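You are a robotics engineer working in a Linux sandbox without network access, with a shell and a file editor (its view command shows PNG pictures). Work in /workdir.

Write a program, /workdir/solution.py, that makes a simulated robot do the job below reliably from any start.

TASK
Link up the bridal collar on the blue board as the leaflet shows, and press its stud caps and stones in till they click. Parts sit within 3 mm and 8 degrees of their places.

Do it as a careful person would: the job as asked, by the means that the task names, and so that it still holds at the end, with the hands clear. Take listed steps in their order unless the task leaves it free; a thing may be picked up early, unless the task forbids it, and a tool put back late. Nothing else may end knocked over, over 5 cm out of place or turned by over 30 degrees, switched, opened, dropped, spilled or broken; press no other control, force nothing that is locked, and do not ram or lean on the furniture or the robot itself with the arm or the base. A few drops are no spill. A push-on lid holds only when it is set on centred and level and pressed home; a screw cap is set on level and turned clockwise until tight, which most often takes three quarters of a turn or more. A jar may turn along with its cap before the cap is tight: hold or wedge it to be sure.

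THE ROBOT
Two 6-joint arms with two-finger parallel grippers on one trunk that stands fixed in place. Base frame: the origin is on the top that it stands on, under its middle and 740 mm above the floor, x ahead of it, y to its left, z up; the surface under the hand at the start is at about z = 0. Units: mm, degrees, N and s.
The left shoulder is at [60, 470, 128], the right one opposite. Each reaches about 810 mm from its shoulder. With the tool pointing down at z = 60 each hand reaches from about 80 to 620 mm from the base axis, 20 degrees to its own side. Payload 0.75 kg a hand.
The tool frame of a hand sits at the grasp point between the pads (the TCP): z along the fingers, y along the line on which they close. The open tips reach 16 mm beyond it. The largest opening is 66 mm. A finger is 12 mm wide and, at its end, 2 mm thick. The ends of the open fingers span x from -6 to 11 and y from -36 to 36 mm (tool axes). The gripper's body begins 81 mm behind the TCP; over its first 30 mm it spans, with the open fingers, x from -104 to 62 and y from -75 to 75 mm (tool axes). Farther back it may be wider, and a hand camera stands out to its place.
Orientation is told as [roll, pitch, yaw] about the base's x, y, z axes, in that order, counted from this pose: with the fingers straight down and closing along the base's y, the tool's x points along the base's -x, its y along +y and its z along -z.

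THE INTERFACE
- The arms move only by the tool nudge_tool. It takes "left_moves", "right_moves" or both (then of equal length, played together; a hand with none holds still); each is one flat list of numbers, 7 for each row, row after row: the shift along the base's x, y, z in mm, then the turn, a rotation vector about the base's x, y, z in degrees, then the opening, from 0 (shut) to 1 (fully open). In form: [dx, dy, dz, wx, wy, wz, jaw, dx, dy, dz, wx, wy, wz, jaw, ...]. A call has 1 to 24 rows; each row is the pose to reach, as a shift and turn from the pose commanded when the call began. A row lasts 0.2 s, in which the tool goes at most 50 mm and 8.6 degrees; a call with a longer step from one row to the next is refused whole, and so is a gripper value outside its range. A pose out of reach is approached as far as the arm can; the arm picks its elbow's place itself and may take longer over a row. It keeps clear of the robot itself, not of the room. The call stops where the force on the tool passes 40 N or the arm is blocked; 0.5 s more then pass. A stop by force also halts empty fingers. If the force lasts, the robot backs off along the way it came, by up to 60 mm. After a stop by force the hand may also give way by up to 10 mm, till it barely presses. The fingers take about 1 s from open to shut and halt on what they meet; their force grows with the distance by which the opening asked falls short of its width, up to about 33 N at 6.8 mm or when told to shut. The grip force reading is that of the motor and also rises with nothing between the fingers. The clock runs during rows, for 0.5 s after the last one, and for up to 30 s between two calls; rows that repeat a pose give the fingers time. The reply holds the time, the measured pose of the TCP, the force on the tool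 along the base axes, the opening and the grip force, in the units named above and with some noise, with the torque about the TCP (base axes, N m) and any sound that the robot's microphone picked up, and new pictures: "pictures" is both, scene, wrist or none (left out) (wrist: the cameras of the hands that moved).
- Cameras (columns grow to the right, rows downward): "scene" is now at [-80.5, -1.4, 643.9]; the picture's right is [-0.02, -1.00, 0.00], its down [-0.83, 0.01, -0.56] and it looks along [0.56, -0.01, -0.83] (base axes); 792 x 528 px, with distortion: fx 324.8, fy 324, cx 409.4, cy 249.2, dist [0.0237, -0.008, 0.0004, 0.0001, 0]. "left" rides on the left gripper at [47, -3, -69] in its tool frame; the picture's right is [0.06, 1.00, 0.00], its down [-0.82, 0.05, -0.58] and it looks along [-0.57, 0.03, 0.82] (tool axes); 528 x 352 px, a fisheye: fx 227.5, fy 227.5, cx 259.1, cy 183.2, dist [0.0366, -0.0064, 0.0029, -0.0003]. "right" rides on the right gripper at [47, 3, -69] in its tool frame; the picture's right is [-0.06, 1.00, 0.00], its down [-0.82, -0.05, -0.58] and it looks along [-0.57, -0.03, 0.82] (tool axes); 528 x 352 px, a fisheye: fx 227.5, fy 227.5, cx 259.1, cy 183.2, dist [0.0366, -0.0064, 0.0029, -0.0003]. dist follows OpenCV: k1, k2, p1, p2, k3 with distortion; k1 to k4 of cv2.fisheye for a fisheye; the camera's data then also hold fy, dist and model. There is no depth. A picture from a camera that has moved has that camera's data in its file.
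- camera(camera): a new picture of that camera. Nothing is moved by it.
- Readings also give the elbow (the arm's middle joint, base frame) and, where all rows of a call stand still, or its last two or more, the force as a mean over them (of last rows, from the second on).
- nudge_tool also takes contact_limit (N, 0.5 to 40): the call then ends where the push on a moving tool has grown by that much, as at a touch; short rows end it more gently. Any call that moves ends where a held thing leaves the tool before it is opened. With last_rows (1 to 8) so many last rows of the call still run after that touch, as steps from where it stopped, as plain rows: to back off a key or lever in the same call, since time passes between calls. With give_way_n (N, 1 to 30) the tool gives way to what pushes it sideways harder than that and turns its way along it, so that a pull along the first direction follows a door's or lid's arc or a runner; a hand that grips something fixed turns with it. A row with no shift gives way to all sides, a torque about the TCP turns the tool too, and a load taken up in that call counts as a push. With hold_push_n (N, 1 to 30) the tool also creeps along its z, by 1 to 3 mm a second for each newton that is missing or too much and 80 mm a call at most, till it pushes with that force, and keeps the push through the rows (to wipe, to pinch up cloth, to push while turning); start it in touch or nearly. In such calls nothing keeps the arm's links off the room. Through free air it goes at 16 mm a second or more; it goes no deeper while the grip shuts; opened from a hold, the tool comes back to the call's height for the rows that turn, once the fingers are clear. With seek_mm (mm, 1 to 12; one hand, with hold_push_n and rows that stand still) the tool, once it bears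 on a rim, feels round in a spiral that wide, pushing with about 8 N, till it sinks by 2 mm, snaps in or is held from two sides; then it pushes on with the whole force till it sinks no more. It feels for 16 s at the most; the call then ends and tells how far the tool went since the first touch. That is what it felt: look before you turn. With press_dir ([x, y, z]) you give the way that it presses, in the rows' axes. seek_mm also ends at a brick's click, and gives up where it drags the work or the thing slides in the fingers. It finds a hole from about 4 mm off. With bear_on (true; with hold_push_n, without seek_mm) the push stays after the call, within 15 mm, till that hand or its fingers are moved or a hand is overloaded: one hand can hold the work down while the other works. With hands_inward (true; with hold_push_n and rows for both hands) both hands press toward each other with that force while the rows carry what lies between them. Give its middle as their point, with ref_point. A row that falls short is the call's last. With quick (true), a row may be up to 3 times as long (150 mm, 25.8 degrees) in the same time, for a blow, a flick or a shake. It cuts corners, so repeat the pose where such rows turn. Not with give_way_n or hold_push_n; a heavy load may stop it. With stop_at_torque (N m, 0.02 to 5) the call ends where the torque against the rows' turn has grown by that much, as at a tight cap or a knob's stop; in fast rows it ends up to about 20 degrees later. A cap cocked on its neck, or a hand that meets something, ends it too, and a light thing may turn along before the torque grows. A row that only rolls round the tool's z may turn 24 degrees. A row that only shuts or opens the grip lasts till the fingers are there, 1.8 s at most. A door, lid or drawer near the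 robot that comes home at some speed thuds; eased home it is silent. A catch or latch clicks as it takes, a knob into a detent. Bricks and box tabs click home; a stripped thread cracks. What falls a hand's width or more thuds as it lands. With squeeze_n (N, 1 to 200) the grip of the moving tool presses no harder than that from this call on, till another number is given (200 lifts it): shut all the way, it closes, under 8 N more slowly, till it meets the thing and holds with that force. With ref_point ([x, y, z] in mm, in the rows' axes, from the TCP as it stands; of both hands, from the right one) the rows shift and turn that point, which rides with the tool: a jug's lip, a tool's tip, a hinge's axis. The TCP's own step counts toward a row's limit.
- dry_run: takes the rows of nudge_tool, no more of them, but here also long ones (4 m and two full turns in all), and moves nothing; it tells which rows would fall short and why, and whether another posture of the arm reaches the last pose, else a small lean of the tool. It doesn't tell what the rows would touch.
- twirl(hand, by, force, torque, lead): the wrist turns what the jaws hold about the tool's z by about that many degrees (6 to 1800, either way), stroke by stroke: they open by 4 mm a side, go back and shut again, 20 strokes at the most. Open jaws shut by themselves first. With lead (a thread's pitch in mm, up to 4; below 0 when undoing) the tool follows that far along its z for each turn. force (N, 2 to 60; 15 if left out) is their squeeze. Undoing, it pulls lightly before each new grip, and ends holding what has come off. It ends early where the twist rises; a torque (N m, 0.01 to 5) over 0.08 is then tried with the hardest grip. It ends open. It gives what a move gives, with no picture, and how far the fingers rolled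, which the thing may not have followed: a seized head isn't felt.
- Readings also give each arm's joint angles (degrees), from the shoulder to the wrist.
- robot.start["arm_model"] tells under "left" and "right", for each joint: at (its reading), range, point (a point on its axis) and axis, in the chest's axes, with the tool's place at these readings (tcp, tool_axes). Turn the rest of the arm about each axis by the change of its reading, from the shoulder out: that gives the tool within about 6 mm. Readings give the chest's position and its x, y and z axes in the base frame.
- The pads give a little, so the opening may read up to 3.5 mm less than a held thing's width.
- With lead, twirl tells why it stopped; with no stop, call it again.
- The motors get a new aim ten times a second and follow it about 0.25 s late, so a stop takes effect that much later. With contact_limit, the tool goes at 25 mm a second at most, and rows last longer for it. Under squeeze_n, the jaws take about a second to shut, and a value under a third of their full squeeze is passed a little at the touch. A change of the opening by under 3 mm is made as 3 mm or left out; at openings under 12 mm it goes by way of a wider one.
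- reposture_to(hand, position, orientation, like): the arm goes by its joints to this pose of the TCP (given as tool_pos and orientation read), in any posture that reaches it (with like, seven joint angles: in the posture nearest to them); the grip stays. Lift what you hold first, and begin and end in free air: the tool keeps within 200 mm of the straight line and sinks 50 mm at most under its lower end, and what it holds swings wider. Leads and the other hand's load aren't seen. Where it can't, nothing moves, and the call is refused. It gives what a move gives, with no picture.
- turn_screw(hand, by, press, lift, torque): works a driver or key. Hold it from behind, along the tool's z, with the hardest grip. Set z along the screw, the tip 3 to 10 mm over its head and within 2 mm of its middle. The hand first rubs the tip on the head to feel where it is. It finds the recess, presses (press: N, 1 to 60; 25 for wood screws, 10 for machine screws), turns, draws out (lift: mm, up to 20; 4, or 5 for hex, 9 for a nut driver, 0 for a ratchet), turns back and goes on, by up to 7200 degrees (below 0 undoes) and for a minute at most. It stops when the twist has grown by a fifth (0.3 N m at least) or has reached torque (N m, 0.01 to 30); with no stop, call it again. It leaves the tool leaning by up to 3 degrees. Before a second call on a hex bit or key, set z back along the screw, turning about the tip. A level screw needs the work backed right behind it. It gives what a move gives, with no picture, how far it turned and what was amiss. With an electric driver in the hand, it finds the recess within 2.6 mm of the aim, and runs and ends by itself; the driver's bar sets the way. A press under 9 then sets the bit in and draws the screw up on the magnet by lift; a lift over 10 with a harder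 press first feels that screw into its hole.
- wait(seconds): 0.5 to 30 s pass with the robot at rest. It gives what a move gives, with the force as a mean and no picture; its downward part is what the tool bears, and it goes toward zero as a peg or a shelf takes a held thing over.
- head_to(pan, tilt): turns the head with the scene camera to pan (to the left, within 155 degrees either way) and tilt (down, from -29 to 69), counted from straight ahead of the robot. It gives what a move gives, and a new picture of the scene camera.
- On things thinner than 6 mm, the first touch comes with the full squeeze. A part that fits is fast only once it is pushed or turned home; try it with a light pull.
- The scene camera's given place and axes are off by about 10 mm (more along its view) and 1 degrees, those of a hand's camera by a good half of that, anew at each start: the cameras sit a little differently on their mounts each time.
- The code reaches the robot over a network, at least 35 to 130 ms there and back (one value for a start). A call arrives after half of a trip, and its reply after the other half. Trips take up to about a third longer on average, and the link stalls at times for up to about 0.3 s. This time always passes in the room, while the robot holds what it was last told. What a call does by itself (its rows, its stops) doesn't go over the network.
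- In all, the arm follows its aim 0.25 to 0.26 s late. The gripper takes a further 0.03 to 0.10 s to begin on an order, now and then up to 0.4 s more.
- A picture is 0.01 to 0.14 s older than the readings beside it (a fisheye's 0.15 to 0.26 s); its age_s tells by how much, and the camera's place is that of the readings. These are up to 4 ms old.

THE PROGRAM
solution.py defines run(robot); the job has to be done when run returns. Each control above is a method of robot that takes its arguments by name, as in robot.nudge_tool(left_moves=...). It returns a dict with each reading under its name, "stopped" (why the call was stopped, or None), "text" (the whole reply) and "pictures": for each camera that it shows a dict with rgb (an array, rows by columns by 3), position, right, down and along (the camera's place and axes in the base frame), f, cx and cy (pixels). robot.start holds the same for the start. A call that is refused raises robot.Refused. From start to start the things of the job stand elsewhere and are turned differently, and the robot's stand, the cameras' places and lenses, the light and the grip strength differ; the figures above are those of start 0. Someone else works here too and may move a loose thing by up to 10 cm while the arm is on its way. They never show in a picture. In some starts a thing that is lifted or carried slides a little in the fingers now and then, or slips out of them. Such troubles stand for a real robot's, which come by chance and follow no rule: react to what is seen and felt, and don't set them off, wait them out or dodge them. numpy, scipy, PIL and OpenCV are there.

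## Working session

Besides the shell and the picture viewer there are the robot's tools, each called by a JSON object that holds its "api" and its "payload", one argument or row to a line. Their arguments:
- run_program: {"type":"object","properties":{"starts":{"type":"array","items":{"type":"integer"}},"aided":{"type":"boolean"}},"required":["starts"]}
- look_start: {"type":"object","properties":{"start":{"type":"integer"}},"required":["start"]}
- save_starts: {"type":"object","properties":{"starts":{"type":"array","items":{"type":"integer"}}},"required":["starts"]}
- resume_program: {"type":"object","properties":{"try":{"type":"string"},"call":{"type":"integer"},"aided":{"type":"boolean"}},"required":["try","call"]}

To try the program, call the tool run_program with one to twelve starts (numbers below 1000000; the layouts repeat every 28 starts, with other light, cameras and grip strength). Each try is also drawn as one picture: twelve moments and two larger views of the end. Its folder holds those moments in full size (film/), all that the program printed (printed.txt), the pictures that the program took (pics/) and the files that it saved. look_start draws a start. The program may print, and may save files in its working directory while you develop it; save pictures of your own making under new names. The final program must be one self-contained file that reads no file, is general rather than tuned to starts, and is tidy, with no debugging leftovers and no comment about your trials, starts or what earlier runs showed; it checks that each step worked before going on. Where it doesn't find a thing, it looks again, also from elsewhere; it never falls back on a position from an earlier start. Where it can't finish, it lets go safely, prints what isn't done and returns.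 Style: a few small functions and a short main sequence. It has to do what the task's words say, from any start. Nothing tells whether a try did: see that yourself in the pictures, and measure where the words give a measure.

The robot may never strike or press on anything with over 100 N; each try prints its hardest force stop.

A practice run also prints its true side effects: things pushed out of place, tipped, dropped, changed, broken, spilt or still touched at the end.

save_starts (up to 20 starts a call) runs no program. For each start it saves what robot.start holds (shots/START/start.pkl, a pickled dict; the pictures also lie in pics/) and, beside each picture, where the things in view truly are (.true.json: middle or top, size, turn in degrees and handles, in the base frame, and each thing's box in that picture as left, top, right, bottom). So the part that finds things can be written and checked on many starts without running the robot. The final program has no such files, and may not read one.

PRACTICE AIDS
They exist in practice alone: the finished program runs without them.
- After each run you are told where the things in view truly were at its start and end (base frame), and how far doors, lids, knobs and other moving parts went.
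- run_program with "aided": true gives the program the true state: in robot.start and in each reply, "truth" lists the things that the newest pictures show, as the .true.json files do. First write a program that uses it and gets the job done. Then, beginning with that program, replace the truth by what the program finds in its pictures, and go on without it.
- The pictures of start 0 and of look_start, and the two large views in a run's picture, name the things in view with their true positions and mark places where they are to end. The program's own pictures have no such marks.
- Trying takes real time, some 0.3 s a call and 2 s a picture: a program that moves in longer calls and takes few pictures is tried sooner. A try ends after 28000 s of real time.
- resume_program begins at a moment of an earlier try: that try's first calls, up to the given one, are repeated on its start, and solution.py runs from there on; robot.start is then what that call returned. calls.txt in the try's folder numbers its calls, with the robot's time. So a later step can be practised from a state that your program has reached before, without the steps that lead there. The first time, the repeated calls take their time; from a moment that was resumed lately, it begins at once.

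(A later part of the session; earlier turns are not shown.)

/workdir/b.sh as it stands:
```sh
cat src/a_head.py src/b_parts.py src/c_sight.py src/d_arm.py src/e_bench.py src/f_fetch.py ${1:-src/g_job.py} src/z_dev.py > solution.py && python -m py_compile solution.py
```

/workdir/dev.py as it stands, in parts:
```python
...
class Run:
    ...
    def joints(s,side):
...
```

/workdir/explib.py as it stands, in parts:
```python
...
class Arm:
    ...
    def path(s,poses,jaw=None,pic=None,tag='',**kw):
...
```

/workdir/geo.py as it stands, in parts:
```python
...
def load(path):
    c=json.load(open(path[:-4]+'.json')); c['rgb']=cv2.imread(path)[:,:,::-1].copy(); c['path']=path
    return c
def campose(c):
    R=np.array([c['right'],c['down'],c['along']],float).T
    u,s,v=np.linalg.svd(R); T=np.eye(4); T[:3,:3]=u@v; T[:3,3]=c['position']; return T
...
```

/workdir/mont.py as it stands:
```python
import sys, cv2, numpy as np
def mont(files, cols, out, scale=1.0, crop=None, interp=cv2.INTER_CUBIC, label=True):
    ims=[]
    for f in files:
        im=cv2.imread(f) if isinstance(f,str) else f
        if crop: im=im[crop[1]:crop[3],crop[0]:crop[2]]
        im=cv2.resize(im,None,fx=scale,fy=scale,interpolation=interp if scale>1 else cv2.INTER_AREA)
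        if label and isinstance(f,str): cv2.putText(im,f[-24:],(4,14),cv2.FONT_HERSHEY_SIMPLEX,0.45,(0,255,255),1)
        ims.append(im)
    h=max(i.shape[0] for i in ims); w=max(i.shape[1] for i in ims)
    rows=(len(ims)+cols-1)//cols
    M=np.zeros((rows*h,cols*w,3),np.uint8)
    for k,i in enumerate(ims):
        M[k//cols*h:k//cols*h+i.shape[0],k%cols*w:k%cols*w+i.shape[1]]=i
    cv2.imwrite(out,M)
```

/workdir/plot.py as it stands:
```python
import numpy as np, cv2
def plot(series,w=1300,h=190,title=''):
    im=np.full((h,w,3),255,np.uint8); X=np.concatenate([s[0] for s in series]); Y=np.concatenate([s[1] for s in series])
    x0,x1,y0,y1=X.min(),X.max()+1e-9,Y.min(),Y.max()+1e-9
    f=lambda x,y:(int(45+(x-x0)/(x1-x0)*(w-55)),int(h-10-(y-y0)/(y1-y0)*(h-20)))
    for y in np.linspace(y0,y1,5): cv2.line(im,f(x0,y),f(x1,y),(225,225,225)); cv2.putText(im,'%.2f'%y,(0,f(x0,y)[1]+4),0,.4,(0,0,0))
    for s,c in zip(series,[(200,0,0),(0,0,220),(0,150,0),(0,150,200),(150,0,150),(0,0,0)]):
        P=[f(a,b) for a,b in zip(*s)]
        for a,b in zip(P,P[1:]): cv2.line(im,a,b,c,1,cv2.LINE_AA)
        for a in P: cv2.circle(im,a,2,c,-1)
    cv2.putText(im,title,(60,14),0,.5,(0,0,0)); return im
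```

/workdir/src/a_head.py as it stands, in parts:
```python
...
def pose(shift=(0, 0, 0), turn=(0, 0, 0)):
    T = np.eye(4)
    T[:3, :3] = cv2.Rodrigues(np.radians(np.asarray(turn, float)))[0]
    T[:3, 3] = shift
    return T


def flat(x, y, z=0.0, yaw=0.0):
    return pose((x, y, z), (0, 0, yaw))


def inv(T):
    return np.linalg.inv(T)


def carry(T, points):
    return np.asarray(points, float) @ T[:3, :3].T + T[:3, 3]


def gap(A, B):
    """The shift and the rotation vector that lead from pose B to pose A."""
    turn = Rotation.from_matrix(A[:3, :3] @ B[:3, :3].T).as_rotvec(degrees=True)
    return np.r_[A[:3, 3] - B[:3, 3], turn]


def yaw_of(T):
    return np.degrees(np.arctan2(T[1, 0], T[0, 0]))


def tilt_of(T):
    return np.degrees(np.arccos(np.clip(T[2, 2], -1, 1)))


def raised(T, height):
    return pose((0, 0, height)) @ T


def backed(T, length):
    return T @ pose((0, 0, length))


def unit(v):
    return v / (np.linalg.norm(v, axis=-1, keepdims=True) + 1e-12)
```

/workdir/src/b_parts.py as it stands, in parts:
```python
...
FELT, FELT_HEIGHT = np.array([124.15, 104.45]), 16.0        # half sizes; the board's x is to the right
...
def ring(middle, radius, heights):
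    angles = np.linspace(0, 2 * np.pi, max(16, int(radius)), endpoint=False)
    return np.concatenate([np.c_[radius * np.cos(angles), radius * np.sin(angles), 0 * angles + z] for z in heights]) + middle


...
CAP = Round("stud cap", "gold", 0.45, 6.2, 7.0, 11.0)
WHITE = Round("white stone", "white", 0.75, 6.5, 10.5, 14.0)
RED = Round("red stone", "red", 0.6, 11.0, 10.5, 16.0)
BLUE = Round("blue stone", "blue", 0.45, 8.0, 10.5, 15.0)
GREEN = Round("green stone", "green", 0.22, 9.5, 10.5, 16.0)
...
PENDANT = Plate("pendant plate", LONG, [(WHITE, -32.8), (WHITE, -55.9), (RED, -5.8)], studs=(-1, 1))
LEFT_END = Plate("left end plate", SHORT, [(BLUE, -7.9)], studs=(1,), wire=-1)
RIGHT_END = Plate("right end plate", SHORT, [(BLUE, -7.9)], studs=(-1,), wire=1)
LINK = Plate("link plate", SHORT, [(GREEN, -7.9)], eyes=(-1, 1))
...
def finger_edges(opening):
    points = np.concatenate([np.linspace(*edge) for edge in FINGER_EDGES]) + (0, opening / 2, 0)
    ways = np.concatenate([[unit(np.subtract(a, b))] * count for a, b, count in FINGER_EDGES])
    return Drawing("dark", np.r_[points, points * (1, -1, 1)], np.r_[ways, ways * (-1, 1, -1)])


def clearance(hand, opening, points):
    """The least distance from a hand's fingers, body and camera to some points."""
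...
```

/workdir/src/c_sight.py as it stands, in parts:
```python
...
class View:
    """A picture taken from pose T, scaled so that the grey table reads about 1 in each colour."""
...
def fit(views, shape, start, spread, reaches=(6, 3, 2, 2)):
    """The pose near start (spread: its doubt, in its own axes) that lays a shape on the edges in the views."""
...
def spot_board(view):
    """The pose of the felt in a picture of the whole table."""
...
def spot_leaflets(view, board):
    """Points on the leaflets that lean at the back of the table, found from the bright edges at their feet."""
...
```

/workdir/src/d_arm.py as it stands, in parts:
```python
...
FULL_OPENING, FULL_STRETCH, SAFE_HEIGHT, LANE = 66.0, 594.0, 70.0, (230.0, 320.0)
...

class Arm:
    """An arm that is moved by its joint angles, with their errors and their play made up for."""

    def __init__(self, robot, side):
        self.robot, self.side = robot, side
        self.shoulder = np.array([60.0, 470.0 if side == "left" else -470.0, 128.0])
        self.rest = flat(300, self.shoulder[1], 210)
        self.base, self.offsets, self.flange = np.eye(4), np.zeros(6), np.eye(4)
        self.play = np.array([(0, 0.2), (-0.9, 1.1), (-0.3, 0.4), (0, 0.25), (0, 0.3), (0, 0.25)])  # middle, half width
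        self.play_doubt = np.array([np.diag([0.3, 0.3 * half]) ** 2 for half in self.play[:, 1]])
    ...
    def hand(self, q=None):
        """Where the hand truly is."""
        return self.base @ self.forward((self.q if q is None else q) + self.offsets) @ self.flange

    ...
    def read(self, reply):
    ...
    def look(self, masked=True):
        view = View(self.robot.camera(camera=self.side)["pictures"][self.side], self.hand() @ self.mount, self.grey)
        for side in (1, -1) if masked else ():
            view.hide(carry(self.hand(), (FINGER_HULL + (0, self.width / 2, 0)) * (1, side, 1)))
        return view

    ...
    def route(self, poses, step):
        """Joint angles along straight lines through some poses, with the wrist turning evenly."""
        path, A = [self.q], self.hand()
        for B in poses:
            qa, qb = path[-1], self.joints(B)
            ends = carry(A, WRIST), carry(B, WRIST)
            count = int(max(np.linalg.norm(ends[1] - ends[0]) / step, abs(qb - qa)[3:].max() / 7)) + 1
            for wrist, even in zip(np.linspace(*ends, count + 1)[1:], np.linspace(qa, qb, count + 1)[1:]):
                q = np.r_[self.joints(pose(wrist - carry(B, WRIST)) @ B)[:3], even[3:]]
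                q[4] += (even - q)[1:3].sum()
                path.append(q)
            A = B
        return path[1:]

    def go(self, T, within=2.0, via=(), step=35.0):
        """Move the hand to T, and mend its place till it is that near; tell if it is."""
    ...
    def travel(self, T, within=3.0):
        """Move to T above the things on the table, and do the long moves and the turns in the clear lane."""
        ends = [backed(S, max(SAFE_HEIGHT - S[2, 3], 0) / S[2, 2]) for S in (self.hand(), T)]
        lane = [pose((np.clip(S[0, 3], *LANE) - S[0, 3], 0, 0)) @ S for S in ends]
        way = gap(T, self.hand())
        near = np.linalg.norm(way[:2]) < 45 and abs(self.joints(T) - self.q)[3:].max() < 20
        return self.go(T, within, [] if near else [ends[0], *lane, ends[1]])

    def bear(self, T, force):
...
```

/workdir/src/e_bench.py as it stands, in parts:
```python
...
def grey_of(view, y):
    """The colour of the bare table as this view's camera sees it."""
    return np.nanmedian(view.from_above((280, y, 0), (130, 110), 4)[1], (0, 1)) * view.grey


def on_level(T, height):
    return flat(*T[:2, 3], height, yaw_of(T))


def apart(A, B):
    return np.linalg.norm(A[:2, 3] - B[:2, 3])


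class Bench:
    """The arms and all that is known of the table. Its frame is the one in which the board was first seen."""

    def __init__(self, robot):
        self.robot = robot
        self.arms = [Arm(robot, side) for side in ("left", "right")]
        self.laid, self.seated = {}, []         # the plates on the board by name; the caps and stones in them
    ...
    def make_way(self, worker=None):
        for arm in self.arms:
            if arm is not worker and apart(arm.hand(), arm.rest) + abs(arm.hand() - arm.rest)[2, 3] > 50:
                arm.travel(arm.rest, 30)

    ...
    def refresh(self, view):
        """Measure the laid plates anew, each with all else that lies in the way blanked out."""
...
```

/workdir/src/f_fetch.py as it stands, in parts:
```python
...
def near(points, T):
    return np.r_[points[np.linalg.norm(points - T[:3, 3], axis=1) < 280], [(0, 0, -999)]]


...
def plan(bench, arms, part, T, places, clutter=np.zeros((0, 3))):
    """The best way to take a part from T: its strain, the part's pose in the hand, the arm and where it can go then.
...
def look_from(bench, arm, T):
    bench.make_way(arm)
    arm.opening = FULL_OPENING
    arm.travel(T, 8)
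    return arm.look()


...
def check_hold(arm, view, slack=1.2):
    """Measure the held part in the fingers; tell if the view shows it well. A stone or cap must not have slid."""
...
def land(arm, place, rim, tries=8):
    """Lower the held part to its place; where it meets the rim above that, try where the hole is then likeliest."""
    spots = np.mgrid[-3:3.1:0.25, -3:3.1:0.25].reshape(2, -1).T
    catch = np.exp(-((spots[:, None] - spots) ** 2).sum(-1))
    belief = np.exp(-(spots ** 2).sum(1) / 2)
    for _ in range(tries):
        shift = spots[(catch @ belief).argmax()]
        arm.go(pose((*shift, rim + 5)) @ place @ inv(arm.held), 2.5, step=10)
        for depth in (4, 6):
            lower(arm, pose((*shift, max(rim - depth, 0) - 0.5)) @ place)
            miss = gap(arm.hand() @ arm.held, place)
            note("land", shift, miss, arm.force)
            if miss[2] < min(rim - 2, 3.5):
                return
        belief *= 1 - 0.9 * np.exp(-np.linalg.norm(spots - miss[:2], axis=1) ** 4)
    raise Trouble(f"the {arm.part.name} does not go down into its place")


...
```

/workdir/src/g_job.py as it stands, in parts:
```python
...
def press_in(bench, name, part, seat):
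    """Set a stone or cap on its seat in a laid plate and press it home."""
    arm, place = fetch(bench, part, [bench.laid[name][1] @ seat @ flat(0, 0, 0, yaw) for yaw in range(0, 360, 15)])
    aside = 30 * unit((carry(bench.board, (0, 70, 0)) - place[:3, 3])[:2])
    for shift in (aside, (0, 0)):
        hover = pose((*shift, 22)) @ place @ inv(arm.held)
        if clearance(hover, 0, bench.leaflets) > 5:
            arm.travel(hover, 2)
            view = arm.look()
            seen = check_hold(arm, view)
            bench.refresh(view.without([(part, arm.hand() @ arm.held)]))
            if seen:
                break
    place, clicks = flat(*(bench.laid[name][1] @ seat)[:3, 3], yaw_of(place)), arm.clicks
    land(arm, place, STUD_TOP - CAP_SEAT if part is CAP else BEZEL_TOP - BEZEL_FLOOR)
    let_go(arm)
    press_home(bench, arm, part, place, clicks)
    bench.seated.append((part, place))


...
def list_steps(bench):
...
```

```bash
cd /workdir && cat > subs.py <<'EOF'
def sub(path, *pairs):
    s=open(path).read()
    for a,b in pairs:
        assert s.count(a)==1,(path,a,s.count(a))
        s=s.replace(a,b)
    open(path,'w').write(s)
EOF
python - <<'EOF'
from subs import sub
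sub('src/g_job.py',("""    for shift in (aside, (0, 0)):
        hover = pose((*shift, 22)) @ place @ inv(arm.held)
        if clearance(hover, 0, bench.leaflets) > 5:
            arm.travel(hover, 2)
            view = arm.look()
            seen = check_hold(arm, view)
            bench.refresh(view.without([(part, arm.hand() @ arm.held)]))
            if seen:
                break
""","""    hovers = [pose((*shift, 22)) @ place @ inv(arm.held) for shift in (aside, (0, 0))]
    for hover in hovers if clearance(hovers[0], 0, bench.leaflets) > 5 else hovers[1:]:
        arm.travel(hover, 2)
        view = arm.look()
        seen = check_hold(arm, view)
        bench.refresh(view.without([(part, arm.hand() @ arm.held)]))
        if seen:
            break
"""))
sub('src/f_fetch.py',("""        arm.go(pose((*shift, rim + 5)) @ place @ inv(arm.held), 2.5, step=10)
""","""        above = pose((*shift, rim + 5)) @ place @ inv(arm.held)
        arm.go(above, 2.5, [raised(above, max(gap(arm.hand(), above)[2], 0))], step=10)
"""))
EOF
cat > t_plan.py <<'EOF'
# kinematic dry run of the whole job on saved starts
exec(open('dev.py').read())
def note(*a): pass
for f in 'e_bench f_fetch g_job'.split(): exec(open(f'src/{f}.py').read())
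N={'long pendant plate':PENDANT,'left end plate':LEFT_END,'right end plate':RIGHT_END,'link plate':LINK,'stud cap':CAP,'red cabochon':RED,'white cabochon':WHITE,'green cabochon':GREEN,'blue cabochon':BLUE}
OFF={PENDANT:(0.5,32.5),LINK:(-.5,13),RIGHT_END:(-16,8),LEFT_END:(16,8)}
def fake(i):
    class R: start=pickle.load(open(f'shots/{i}/start.pkl','rb')); Refused=KeyError
    b=Bench(R); c=geo.load(f'shots/{i}/pics/000_scene.png'); T=geo.campose(c)
    v=View(c,T); v=View(c,T,grey_of(v,-330)); B,sh=spot_board(v); b.board=flat(*B[:2,3],FELT_HEIGHT,yaw_of(B)); v.T=b.board@inv(B)@v.T; b.leaflets=spot_leaflets(v,b.board)
    tr=json.load(open(f'shots/{i}/pics/000_scene.true.json'))['things']
    th=[(N[t['name']],flat(*t['centre'][:2],0,t['yaw'])@flat(*OFF.get(N[t['name']],(0,0)))) for t in tr if t['name'] in N]
    if i==27 and len(th)<16: th.append((BLUE,flat(97,-599,0)))
    return b,th
ST={}
def follow(s,path,free=True):
    b=ST['b']; tall=np.r_[b.leaflets,ring((0,0,0),35,range(0,330,15))]
    for q in path:
        H=s.hand(q); c=clearance(H,s.opening,near(tall,H)); r=np.linalg.norm((H[:3,3]-s.shoulder)[:2])
        if c<ST['min'][0]: ST['min']=(round(c),ST['step'],s.side,H[:3,3].round())
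        ST['q']=np.maximum(ST['q'],abs(q)); ST['n']+=1
    s.q=s.aim=path[-1]
Arm.follow=follow; Arm.bear=lambda s,T,f:(follow(s,[s.joints(T)]),setattr(s,'clicks',s.clicks+1))
def so(s,o): s.opening=min(o,66); s.width=s.opening
Arm.set_opening=so; Arm.look=lambda s,masked=True:ST['v']; Arm.holds=lambda s:s.part is not None and s.opening==0
class V:
    def without(s,*a): return s
ST['v']=V(); measure=lambda v,p,T:T; check_hold=lambda *a,**k:True; Bench.refresh=lambda *a:0; Bench.board_in=lambda s,v:s.board
def find(bench,part,places):
    T=bench.last_spot
    if T is None:
        bench.make_way(); k=[j for j,(p,_) in enumerate(ST['th']) if p is part][0]; T=ST['th'].pop(k)[1]
    cl=np.concatenate([np.zeros((0,3))]+[np.insert(carry(S,np.insert(p.rim,2,0,1))[:,:2],2,12,1) for p,S in ST['th'] if apart(S,T)<120])
    c,held,arm,g=plan(bench,bench.arms,part,T,places); look_from(bench,arm,backed(T@inv(held),60))
    c,held,arm,g=plan(bench,[arm],part,T,places,cl)
    ST['relay']+=g is not places
    if c>16 or tilt_of(held)>21: print('    ',part.name,T[:3,3].round(),arm.side,round(c,1),'lean',round(tilt_of(held)),'direct' if g is places else 'relay')
    return arm,T,cl
if __name__=='__main__':
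  for i in range(int(sys.argv[1]),int(sys.argv[2])):
    b,th=fake(i); ST.update(b=b,th=th,min=(999,),q=np.zeros(6),n=0,relay=0); t=time.time()
    for st in list_steps(b)[3:]:
        ST['step']=st[0]
        try: st[1](b,*st[2:])
        except (Trouble,IndexError) as e: print('    FAIL',st[0],e)
        b.last_spot=b.arms[0].part=b.arms[1].part=None
    print(i,'board',b.board[:2,3].round(),'relays',ST['relay'],'min',ST['min'],'qmax',ST['q'].round(),'cpu',round(time.time()-t),flush=True)
EOF
(python t_plan.py 0 14 > /tmp/p1.txt 2>&1 &  python t_plan.py 14 28 > /tmp/p2.txt 2>&1; wait); cat /tmp/p1.txt /tmp/p2.txt
```

```text
     white stone [ 281. -170.    0.] right 67.3 lean 0 direct
     white stone [ 281. -170.    0.] right 67.3 lean 0 direct
     white stone [ 281. -170.    0.] right 67.3 lean 0 direct
     white stone [ 281. -170.    0.] right 67.3 lean 0 direct
    FAIL press in a white stone on the pendant no hand can bring the white stone to its place
0 board [258. -40.] relays 2 min (12, 'lay the left end', 'left', array([489., 216.,  20.])) qmax [ 88.  44. 156.   0.  94. 107.] cpu 12
1 board [253. -32.] relays 3 min (5, 'press in a white stone on the pendant', 'right', array([ 392., -131.,    5.])) qmax [ 75.  48. 158.  10. 103. 117.] cpu 7
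2 board [258. -24.] relays 2 min (8, 'press in a stud cap on the right end', 'right', array([ 411., -144.,    4.])) qmax [ 96.  51. 156.  10. 105. 165.] cpu 6
3 board [246. -31.] relays 2 min (8, 'press in a stud cap on the pendant', 'right', array([ 408., -196.,   13.])) qmax [100.  52. 150.  25. 108. 160.] cpu 9
4 board [258. -24.] relays 3 min (4, 'press in a stud cap on the left end', 'right', array([ 383., -165.,    4.])) qmax [ 88.  48. 148.   0. 108. 123.] cpu 7
5 board [260.   8.] relays 2 min (2, 'press in a white stone on the pendant', 'left', array([86.,  3., 23.])) qmax [ 97.  52. 148.  22. 108. 165.] cpu 10
     red stone [ 553. -317.    0.] right 20.1 lean 28 relay
6 board [312. -46.] relays 3 min (0, 'press in a blue stone on the left end', 'left', array([ 126., -109.,   70.])) qmax [ 84.  52. 151.  35. 108.  99.] cpu 10
7 board [303. -34.] relays 3 min (10, 'press in a blue stone on the right end', 'right', array([ 480., -315.,    5.])) qmax [ 78.  50. 153.   8. 108. 158.] cpu 8
8 board [291. -91.] relays 2 min (2, 'lay the pendant', 'right', array([120., 114.,  70.])) qmax [ 85.  52. 158.  16.  97. 155.] cpu 10
9 board [256. -17.] relays 2 min (5, 'press in a red stone on the pendant', 'right', array([394., -59.,  19.])) qmax [ 86.  53. 157.  24. 107. 135.] cpu 6
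10 board [204. -62.] relays 1 min (4, 'press in a blue stone on the left end', 'right', array([ 361., -232.,   19.])) qmax [110.  54. 153.  12. 111. 150.] cpu 4
11 board [325. -67.] relays 4 min (7, 'press in a green stone on the right link', 'right', array([ 514., -335.,   13.])) qmax [ 80.  50. 158.  24. 110. 120.] cpu 12
12 board [296. -80.] relays 1 min (8, 'press in a white stone on the pendant', 'right', array([ 452., -131.,   15.])) qmax [ 87.  52. 139.  22. 111. 125.] cpu 6
     white stone [382.  87.   0.] left 61.6 lean 0 direct
     white stone [382.  87.   0.] left 61.6 lean 0 direct
     white stone [382.  87.   0.] left 61.6 lean 0 direct
     white stone [382.  87.   0.] left 61.6 lean 0 direct
    FAIL press in a white stone on the pendant no hand can bring the white stone to its place
     green stone [ 70. -35.   0.] right 21.6 lean 28 relay
13 board [262. -25.] relays 4 min (2, 'press in a green stone on the left link', 'right', array([ 70., -35.,  32.])) qmax [ 84.  48. 152.  39. 105. 135.] cpu 14
14 board [263.  14.] relays 3 min (7, 'press in a stud cap on the pendant', 'right', array([105.,  -4.,  21.])) qmax [ 94.  52. 151.  26. 100. 166.] cpu 10
15 board [256. -31.] relays 3 min (7, 'press in a green stone on the left link', 'right', array([ 407., -181.,   15.])) qmax [ 90.  46. 151.  19. 108. 146.] cpu 8
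16 board [298. -85.] relays 3 min (5, 'press in a stud cap on the pendant', 'right', array([ 446., -230.,    4.])) qmax [ 92.  46. 155.   9.  94. 149.] cpu 6
17 board [300. -28.] relays 3 min (5, 'press in a blue stone on the right end', 'right', array([ 443., -198.,    6.])) qmax [ 89.  53. 149.  16. 108. 144.] cpu 7
18 board [ 309. -101.] relays 2 min (5, 'press in a green stone on the left link', 'right', array([ 454., -132.,    5.])) qmax [100.  52. 153.   9. 112. 135.] cpu 5
19 board [259. -38.] relays 2 min (6, 'press in a blue stone on the left end', 'right', array([ 419., -139.,   15.])) qmax [106.  51. 152.  25. 107. 161.] cpu 9
20 board [249.   9.] relays 2 min (5, 'press in a blue stone on the left end', 'left', array([392.,  99.,   6.])) qmax [ 93.  49. 151.   9.  94. 156.] cpu 9
     stud cap [ 527. -362.    0.] right 29.0 lean 35 relay
21 board [283. -73.] relays 4 min (-1, 'press in a stud cap on the right end', 'right', array([ 527., -362.,   14.])) qmax [106.  55. 158.  58. 108. 150.] cpu 10
22 board [294. -75.] relays 3 min (12, 'press in a stud cap on the pendant', 'right', array([ 420., -266.,   10.])) qmax [ 82.  46. 159.   0. 107. 117.] cpu 7
     blue stone [ 100. -367.    0.] right 23.0 lean 28 relay
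23 board [262. -38.] relays 3 min (-3, 'lay the right end', 'left', array([ 67., 147.,  70.])) qmax [101.  44. 148.  10. 101. 165.] cpu 7
24 board [ 272. -127.] relays 3 min (9, 'lay the left end', 'left', array([456.,  99.,   3.])) qmax [ 92.  48. 156.   1. 102. 162.] cpu 6
25 board [257.   6.] relays 3 min (5, 'press in a blue stone on the right end', 'right', array([ 393., -111.,    5.])) qmax [ 99.  45. 154.  12. 108. 135.] cpu 7
26 board [ 288. -174.] relays 1 min (4, 'press in a green stone on the right link', 'right', array([ 431., -344.,    5.])) qmax [ 91.  52. 154.  26. 104. 165.] cpu 6
     white stone [ 526. -475.    0.] right 21.4 lean 35 relay
27 board [ 302. -194.] relays 3 min (7, 'press in a white stone on the pendant', 'right', array([ 526., -475.,   16.])) qmax [ 81.  49. 157.  35. 102. 163.] cpu 13
```

```bash
cd /workdir && python - <<'EOF'
from subs import sub
sub('src/d_arm.py',("""        ends = [backed(S, max(SAFE_HEIGHT - S[2, 3], 0) / S[2, 2]) for S in (self.hand(), T)]
        lane = [pose((np.clip(S[0, 3], *LANE) - S[0, 3], 0, 0)) @ S for S in ends]
        way = gap(T, self.hand())
        near = np.linalg.norm(way[:2]) < 45 and abs(self.joints(T) - self.q)[3:].max() < 20
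        return self.go(T, within, [] if near else [ends[0], *lane, ends[1]])
""","""        close = apart(T, self.hand()) < 45 and abs(self.joints(T) - self.q)[3:].max() < 20
        return self.go(T, within, [] if close else way_out(self.hand()) + way_out(T)[::-1])
"""),
("""class Arm:
""","""def way_out(T):
    \"\"\"The poses that lead a hand from T up to a safe height, away from the robot's stand and into the lane.\"\"\"
    up = backed(T, max(SAFE_HEIGHT - T[2, 3], 0) / T[2, 2])
    out = pose((*unit(up[:2, 3]) * max(195 - np.linalg.norm(up[:2, 3]), 0), 0)) @ up
    return [up, out, pose((np.clip(out[0, 3], *LANE) - out[0, 3], 0, 0)) @ out]


class Arm:
"""),
("""            qa, qb = path[-1], self.joints(B)
""","""            if B is not poses[-1] and np.allclose(A, B):
                continue
            qa, qb = path[-1], self.joints(B)
"""))
sub('src/e_bench.py',("""def on_level(T, height):
    return flat(*T[:2, 3], height, yaw_of(T))


def apart(A, B):
    return np.linalg.norm(A[:2, 3] - B[:2, 3])


""",""))
sub('src/a_head.py',("""def raised(T, height):
""","""def apart(A, B):
    return np.linalg.norm(A[:2, 3] - B[:2, 3])


def on_level(T, height):
    return flat(*T[:2, 3], height, yaw_of(T))


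def raised(T, height):
"""))
EOF
sh b.sh; for r in "6 7" "8 9" "23 24"; do python t_plan.py $r; done
```

```text
     red stone [ 553. -317.    0.] right 20.1 lean 28 relay
6 board [312. -46.] relays 3 min (0, 'press in a blue stone on the left end', 'left', array([ 126., -109.,   70.])) qmax [ 84.  52. 151.  35. 108.  99.] cpu 9
8 board [291. -91.] relays 2 min (2, 'lay the pendant', 'right', array([120., 114.,  70.])) qmax [ 85.  52. 158.  16.  97. 155.] cpu 8
     blue stone [ 100. -367.    0.] right 23.0 lean 28 relay
23 board [262. -38.] relays 3 min (4, 'press in a stud cap on the pendant', 'right', array([403., -96.,   3.])) qmax [102.  44. 148.  10. 100. 165.] cpu 6
```

{"api": "run_program", "payload": {
  "starts": [3,4]
}}

```text
start 3: the program ran to its end; ended at 703 s after 475 calls; force stops 0; side effects: none; picture: runs/021_start3/film.png
truly, at the start (base frame, mm): long pendant plate middle [235.0, 167.0, 6.0], turned -165.0 degrees; left end plate middle [248.0, 283.0, 5.0], turned 9.0 degrees; right end plate middle [352.0, 177.0, 5.0], turned -86.0 degrees; link plate middle [-1.0, 135.0, 4.0], turned 163.0 degrees; link plate middle [94.0, 131.0, 4.0], turned -94.0 degrees; stud cap middle [408.0, -196.0, 6.0], turned -68.0 degrees; stud cap middle [122.0, -181.0, 6.0], turned -10.0 degrees; stud cap middle [288.0, -232.0, 6.0], turned 123.0 degrees; stud cap middle [405.0, -112.0, 6.0], turned -166.0 degrees; red cabochon middle [270.0, -421.0, 8.0], turned 126.0 degrees; white cabochon middle [164.0, -230.0, 7.0], turned -154.0 degrees; white cabochon middle [361.0, -226.0, 7.0], turned -146.0 degrees; green cabochon middle [196.0, -337.0, 8.0], turned -92.0 degrees; green cabochon middle [81.0, -222.0, 8.0], turned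 115.0 degrees; blue cabochon middle [254.0, -229.0, 8.0], turned 101.0 degrees; blue cabochon middle [210.0, -228.0, 8.0], turned 124.0 degrees
truly, at the end (base frame, mm): long pendant plate middle [197.0, -30.0, 22.0], turned -91.0 degrees; left end plate middle [291.0, 66.0, 21.0], turned -156.0 degrees; right end plate middle [291.0, -126.0, 21.0], turned -26.0 degrees; link plate middle [230.0, 26.0, 20.0], turned -120.0 degrees; link plate middle [231.0, -86.0, 20.0], turned -57.0 degrees; stud cap middle [254.0, 42.0, 26.0], turned 106.0 degrees; stud cap middle [228.0, -4.0, 26.0], turned -11.0 degrees; stud cap middle [255.0, -101.0, 26.0], turned 160.0 degrees; stud cap middle [227.0, -57.0, 26.0], turned 103.0 degrees; red cabochon middle [222.0, -30.0, 26.0], turned -114.0 degrees; white cabochon middle [172.0, -30.0, 25.0], turned 160.0 degrees; white cabochon middle [195.0, -30.0, 25.0], turned 141.0 degrees; green cabochon middle [234.0, 23.0, 26.0], turned -61.0 degrees; green cabochon middle [235.0, -84.0, 26.0], turned 132.0 degrees; blue cabochon middle [275.0, 60.0, 26.0], turned 133.0 degrees; blue cabochon middle [276.0, -120.0, 26.0], turned 173.0 degrees
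The collar is done.
cpu 21.4

start 4: the program ran to its end; ended at 826 s after 564 calls; force stops 0; side effects: none; picture: runs/021_start4/film.png
truly, at the start (base frame, mm): long pendant plate middle [188.0, 192.0, 6.0], turned 58.0 degrees; left end plate middle [316.0, 179.0, 5.0], turned -93.0 degrees; right end plate middle [438.0, 284.0, 5.0], turned 57.0 degrees; link plate middle [67.0, 194.0, 4.0], turned 157.0 degrees; link plate middle [208.0, 290.0, 4.0], turned 179.0 degrees; stud cap middle [204.0, -327.0, 6.0], turned 25.0 degrees; stud cap middle [115.0, -153.0, 6.0], turned -84.0 degrees; stud cap middle [181.0, -224.0, 6.0], turned 13.0 degrees; stud cap middle [383.0, -165.0, 6.0], turned 5.0 degrees; red cabochon middle [71.0, -144.0, 8.0], turned -140.0 degrees; white cabochon middle [271.0, -350.0, 7.0], turned 7.0 degrees; white cabochon middle [117.0, -196.0, 7.0], turned -64.0 degrees; green cabochon middle [344.0, -339.0, 8.0], turned -37.0 degrees; green cabochon middle [391.0, -248.0, 8.0], turned 30.0 degrees; blue cabochon middle [344.0, -235.0, 8.0], turned 80.0 degrees; blue cabochon middle [295.0, -271.0, 8.0], turned -150.0 degrees
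truly, at the end (base frame, mm): long pendant plate middle [197.0, -30.0, 22.0], turned -90.0 degrees; left end plate middle [291.0, 67.0, 21.0], turned -155.0 degrees; right end plate middle [291.0, -126.0, 21.0], turned -23.0 degrees; link plate middle [229.0, -86.0, 20.0], turned -61.0 degrees; link plate middle [231.0, 26.0, 20.0], turned -121.0 degrees; stud cap middle [254.0, -103.0, 27.0], turned 46.0 degrees; stud cap middle [228.0, -3.0, 26.0], turned -23.0 degrees; stud cap middle [228.0, -56.0, 26.0], turned 57.0 degrees; stud cap middle [255.0, 42.0, 27.0], turned -104.0 degrees; red cabochon middle [222.0, -30.0, 26.0], turned -64.0 degrees; white cabochon middle [195.0, -30.0, 25.0], turned -31.0 degrees; white cabochon middle [172.0, -29.0, 25.0], turned -125.0 degrees; green cabochon middle [235.0, 23.0, 26.0], turned 5.0 degrees; green cabochon middle [234.0, -84.0, 26.0], turned -46.0 degrees; blue cabochon middle [276.0, 60.0, 26.0], turned 46.0 degrees; blue cabochon middle [275.0, -120.0, 26.0], turned -83.0 degrees
[402] TROUBLE the red stone does not go down into its place
The collar is done.
cpu 24.3
```

View /workdir/runs/021_start4/film.png

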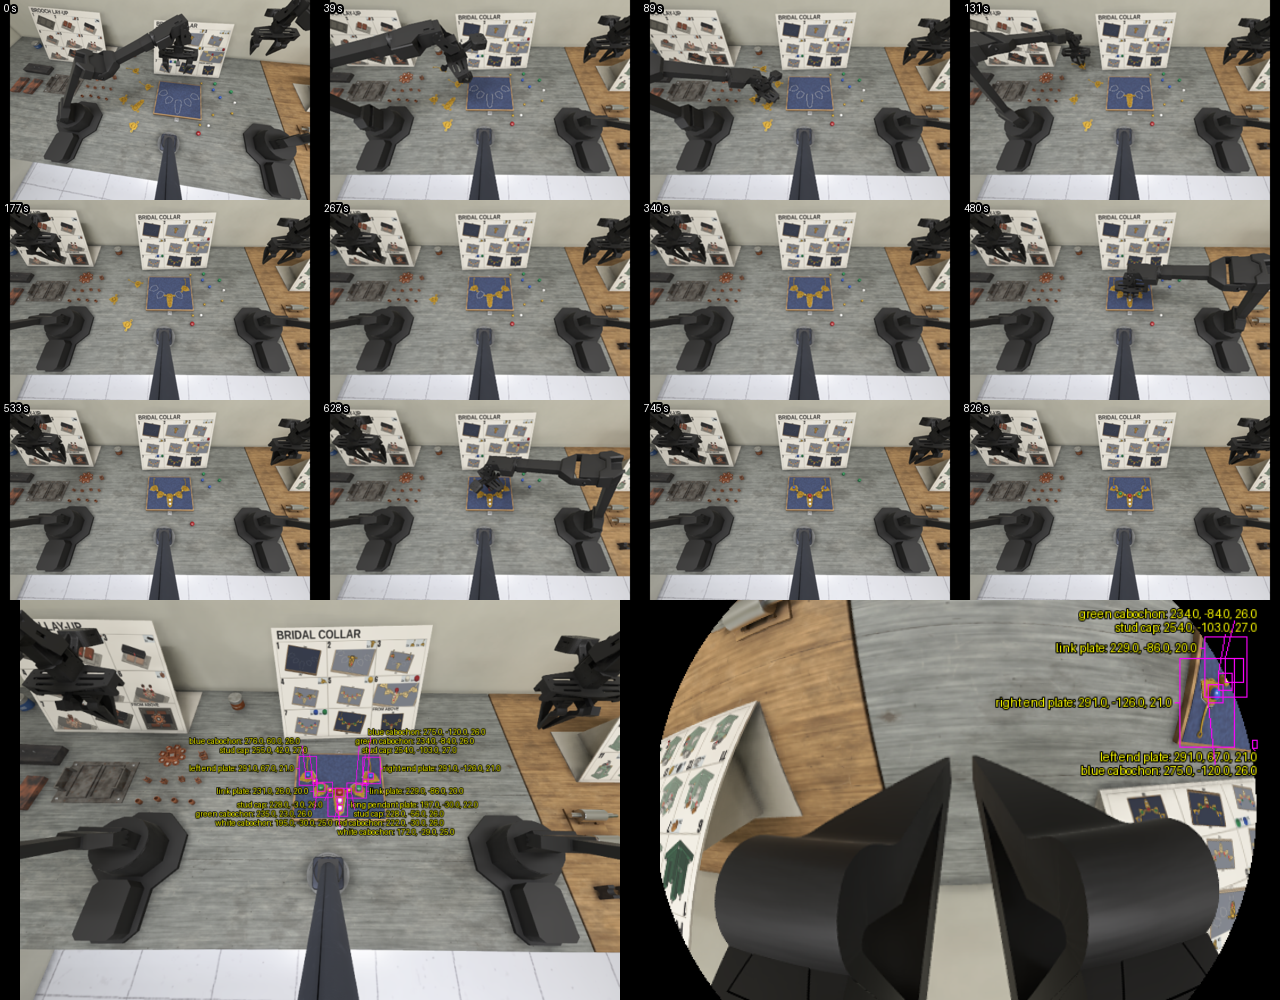

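```bash
cd /workdir && awk -F'[][]' '$2>=360 && $2<=440' runs/021_start4/notes.txt | cut -c1-170; for d in 021_start3 021_start4; do echo == $d; grep -h "laid\|studs\|board in\|calibrated\|fingers" runs/$d/notes.txt | cut -c1-150; done
```

```text
[361] loose red stone [(np.float32(1.19), 78.0, -140.0, 0.0)]
[361] plan red stone right 3.7 lean 0.0 direct
[363] loose red stone [(np.float32(1.1), 78.0, -138.0, 0.0)]
[363] measure red stone [  78.22 -138.02    0.      0.      0.      0.  ] 0.92
[363] plan red stone right 3.66 lean 0.0 direct
[366] measure red stone [  78.88 -137.24    0.      0.      0.      0.  ] 0.98
[370] at grasp [ 0.39  0.06  2.74  0.02 -0.04  0.05]
[371] in hand red stone [-0.19 -0.02 -0.1   0.   -0.   -0.  ] 0.97 20.2
[375] in hand red stone [-0.14 -0.17 -0.    0.    0.    0.  ] 1.0 20.2
[375] refresh pendant [ 1.19  0.71  0.22 -0.15  0.06  1.23] 0.96
[375] refresh right end [ 0.51 -0.18  0.05 -0.02 -0.    0.57] 0.84
[375] refresh left end [ 0.26 -0.26  0.11  0.1  -0.   -0.11] 0.94
[375] refresh right link [ 0.38  0.05 -0.   -0.   -0.   -0.02] 0.1
[375] refresh left link [-0.22 -0.71  0.17  0.05 -0.03 -0.03] 0.98
[377] land [0. 0.] [-0.83 -0.19  4.37  0.1  -0.01  0.12] [-1.6 -1.4 10.6]
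[378] land [0. 0.] [-0.83 -0.09  4.37  0.1  -0.01  0.11] [-2.  -4.8 11.1]
[380] land [0.5 0. ] [ 0.27  0.52  4.42 -0.12  0.06  0.19] [ 0.1 -0.8 14.3]
[381] land [0.5 0. ] [ 0.17  0.6   4.37  0.09 -0.02  0.21] [-0.2 -1.8 16.5]
[384] land [ 0.5  -0.75] [ 0.6   0.53  4.49  0.17 -0.09  0.01] [ 1.1  2.3 14. ]
[385] land [ 0.5  -0.75] [ 0.57  0.54  4.39  0.24 -0.03  0.01] [ 0.3  1.3 15.7]
[387] land [ 0.25 -1.  ] [ 0.72  0.25  4.45 -0.12 -0.07 -0.01] [-0.1  0.7 13. ]
[388] land [ 0.25 -1.  ] [ 0.69  0.27  4.42  0.3  -0.1   0.02] [ 1.7  2.9 14.9]
[390] land [ 0.25 -1.  ] [-0.07 -1.65  4.36 -0.11 -0.06 -0.09] [-0.4 -1.1 10.5]
[391] land [ 0.25 -1.  ] [-0.09 -1.55  4.36 -0.03  0.   -0.08] [-0.6 -2.1 15.3]
[394] land [ 1.   -0.75] [ 0.61 -1.14  4.5  -0.25  0.08 -0.01] [-1.8 -3.3 10.6]
[395] land [ 1.   -0.75] [ 0.59 -1.13  4.4  -0.18  0.14 -0.  ] [-0.4 -3.  16. ]
[397] land [-1.    1.25] [-0.19  2.48  5.2   0.12 -0.16 -0.21] [ 1.1  0.8 15.2]
[398] land [-1.    1.25] [-0.31  2.5   5.07  0.47 -0.25 -0.19] [ 1.4  0.9 16.5]
[401] land [-1.25  0.75] [-2.47  0.27  4.92 -0.03  0.13  0.2 ] [-2.4 -3.5  8.9]
[402] land [-1.25  0.75] [-1.88  1.19  4.98  0.32  0.04  0.22] [-1.2 -2.9 11.4]
[402] TROUBLE the red stone does not go down into its place
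[414] plan red stone right 4.08 lean 0.0 direct
[416] loose red stone [(np.float32(1.13), 79.0, -137.0, 0.0)]
[416] measure red stone [  79.16 -136.94    0.      0.      0.      0.  ] 0.9
[416] plan red stone right 4.06 lean 0.0 direct
[418] measure red stone [  78.99 -136.34    0.      0.      0.      0.  ] 0.98
[421] at grasp [ 0.19 -0.09  1.53 -0.07  0.07  0.01]
[422] in hand red stone [ 0.21 -0.22 -0.07  0.    0.   -0.  ] 1.0 20.0
[426] in hand red stone [ 0.    0.15  0.03 -0.    0.   -0.  ] 0.81 20.0
[426] refresh pendant [-0.69 -0.22  0.03  0.01  0.    0.02] 0.28
[426] refresh right end [-0.22 -0.47  0.01  0.    0.    0.07] 0.03
[426] refresh left end [-0.44 -0.24  0.    0.03 -0.01 -0.03] 0.76
[426] refresh right link [ 0.08 -0.04  0.26 -0.03  0.12  0.04] 0.97
[426] refresh left link [-0.49  0.1   0.03  0.03  0.03 -0.25] 0.75
[428] land [0. 0.] [ 0.56  1.2   5.05  0.39 -0.26 -0.04] [ 1.1  1.6 15.2]
[429] land [0. 0.] [ 0.56  1.2   5.05  0.39 -0.26 -0.04] [-0.8  2.3 13.1]
[431] land [-0.25 -0.25] [-1.06  0.55  3.34 -0.37 -0.01  0.13] [0.2 0.  7.1]
[432] land [-0.25 -0.25] [-1.12  0.7   3.21 -0.08  0.12  0.05] [-0.1  0.  14. ]
[438]   t=644.8 ['heard: snap']
[438] bear 4 [-0.23  1.56  1.39  0.22 -0.12  0.1 ] [-0.1  1.2 16.1] 1
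[439] bear 11 [-0.35  1.22  1.45  0.21  0.02  0.1 ] [-1.5 -1.7 16.6] 1
== 021_start3
[8] fingers [-3.7   6.87 -0.13  0.25  0.44 -0.6 ] 0.95
[25] calibrated left [-12.72  -4.26  -1.42   0.     0.    -0.25] [ 0.    0.    0.45  2.15 -0.83  0.  ] [-0.6   0.11  1.09  0.01 -0.2  -0.98]
[29] fingers [-11.32  -3.5    8.21  -0.16  -0.19   0.69] 0.65
[31] fingers [-8.42 -1.76  1.24 -0.14 -0.84  1.34] 0.59
[33] fingers [-7.84  1.06 14.37 -0.12 -0.08  0.42] 0.93
[45] calibrated right [ 4.53 -4.42 -0.33  0.    0.   -0.08] [ 0.   -0.13  0.2   1.49  1.73  0.  ] [-0.57  0.01  0.83  0.21 -0.16  4.08]
[61] board in [ 0.27 -0.91  0.01 -0.    0.    0.06] 0.03
[67] board in [ 0.27 -0.33  0.16  0.01 -0.    0.02] 0.72
[67] laid pendant [-0.67  0.55  0.91 -0.27 -0.36  0.02]
[98] board in [ 0.1   0.29 -0.17 -0.02 -0.01  0.01] 0.97
[104] board in [ 0.45  0.13  0.17  0.02  0.01 -0.08] 1.0
[104] laid right end [ 0.14  0.23  0.44 -0.01  0.55  2.41]
[121] board in [-0.41 -0.46  0.1   0.    0.01 -0.05] 0.5
[128] board in [-0.41 -0.13  0.14 -0.04  0.   -0.11] 0.99
[128] laid left end [-1.25  0.23 -0.1  -0.09  0.28 -2.54]
[128] studs apart 53.96
[148] board in [-0.93 -0.7  -0.06 -0.01 -0.    0.13] 0.39
[148] studs apart 53.71
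[155] board in [0.34 0.15 0.06 0.01 0.   0.01] 0.53
[155] laid right link [-0.26  0.65  0.47 -0.11  0.08 -1.14]
[155] studs apart 52.95
[172] board in [ 0.08 -0.38  0.    0.    0.    0.  ] 0.08
[172] studs apart 53.55
[178] board in [0. 0. 0. 0. 0. 0.] 0.0
[178] laid left link [-1.7   0.87  0.1  -0.55  0.03  0.41]
== 021_start4
[8] fingers [-3.83 -7.14  0.7  -0.62  0.7  -0.04] 0.95
[25] calibrated left [17.32  7.37 -0.84  0.    0.    0.95] [ 0.   -0.25  0.31 -3.34 -0.1   0.  ] [-0.52  0.09  1.49 -0.19 -0.08  0.06]
[30] fingers [-3.51 -1.95  2.01  0.05  0.58  0.44] 0.99
[46] calibrated right [-10.98   8.53  -1.06   0.     0.     0.88] [ 0.    0.32 -0.08 -4.1  -2.95  0.  ] [-0.6   0.33  1.32  0.08 -0.2   0.2 ]
[60] board in [-0.25 -0.51  0.49 -0.06  0.01  0.15] 0.99
[66] board in [-0.05 -0.52  0.36 -0.07  0.01  0.04] 1.0
[66] laid pendant [ 0.14  0.51  1.05 -0.27 -0.71 -0.08]
[106] board in [-0.82  0.7   0.19  0.04 -0.01  0.16] 0.98
[112] board in [-0.02  0.76  0.08  0.02 -0.    0.18] 0.97
[112] laid right end [-0.59  0.51 -0.11  0.73  0.    0.13]
[130] board in [-0.23 -0.26  0.03 -0.    0.   -0.05] 0.63
[136] board in [-0.4  -0.03  0.02  0.   -0.   -0.1 ] 0.87
[136] laid left end [ 0.35 -0.53  0.65  0.07  0.68 -0.24]
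[136] studs apart 53.53
[166] board in [ 0.17  0.48 -0.    0.   -0.   -0.  ] 0.11
[166] studs apart 53.03
[172] board in [0. 0. 0. 0. 0. 0.] 0.0
[172] laid right link [ 0.63 -0.01  0.37  0.26 -0.13 -1.86]
[172] studs apart 51.93
[186] board in [-0.3   0.02  0.    0.    0.    0.  ] 0.24
[186] studs apart 52.11
[192] board in [0. 0. 0. 0. 0. 0.] 0.0
[192] laid left link [-0.53  0.55  0.07 -0.09 -0.39 -0.25]
```

```bash
cd /workdir && cat > /tmp/a.py <<'EOF'
exec(open('dev.py').read())
F=finger_edges(66)
def one(v,H):
    out=[]
    for x,z in ((0,0),(0,10),(0,-10),(7,0),(-7,0)):
        T,sh=fit([v],F,H@pose((x,0,z)),(5,5,7,.7,.7,.7),(30,20,10,5,3,2,2)); out.append((sh,gap(inv(H)@T,np.eye(4))))
    b=max(out,key=lambda o:o[0])
    return ' '.join('%.2f%s'%(s,'' if np.linalg.norm((g-b[1])[:3])<1 else '*') for s,g in out)+' '+str(b[1])
R=Run('021_start3')
for f in R.fits:
    if f['shape']=='dark': print(f['calls'],one(R.view(f),f['start']))
for i in range(0,28):
  class Rb: start=pickle.load(open(f'shots/{i}/start.pkl','rb'))
  for s in ('left','right'):
    A=Arm(Rb,s); p=Rb.start['pictures'][s]; v=View(p,A.hand()@A.mount); v=View(p,v.T,np.median(p['rgb'][:150,150:380],(0,1)))
    r=one(v,A.hand())
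    if '*' in r or float(r[:4])<.9: print(i,s,r)
EOF
python /tmp/a.py
```

```text
[8] 0.95 0.95 0.95 0.28* 0.95 [-7.59 -1.09  1.44 -0.44  0.39 -0.52]
[29] 0.68* 0.89 0.50* 0.51* 0.89 [-6.53  9.66 11.66 -0.12  0.14  0.45]
[31] 0.59* 0.84 0.51* 0.49* 0.84 [-6.5   9.66 11.65 -0.18  0.09  0.43]
[33] 0.93 0.93 0.54* 0.64* 0.93 [-6.52  9.69 11.51 -0.18  0.13  0.39]
3 left 0.97 0.97 0.97 0.52* 0.97 [-7.59 -1.08  1.43 -0.49  0.41 -0.55]
3 right 0.68* 1.00 0.47* 0.48* 1.00 [-6.56  9.69 11.66 -0.16  0.15  0.42]
12 right 1.00 1.00 1.00 0.32* 1.00 [-8.97 -5.22  8.86  0.29  0.22 -0.14]
13 left 0.98 0.98 0.98 0.48* 0.98 [-8.39  2.84  1.42 -0.39  0.15 -0.45]
18 right 0.98 0.98 0.98 0.57* 0.98 [-6.15  2.33 -0.21 -0.06  0.15  0.41]
```

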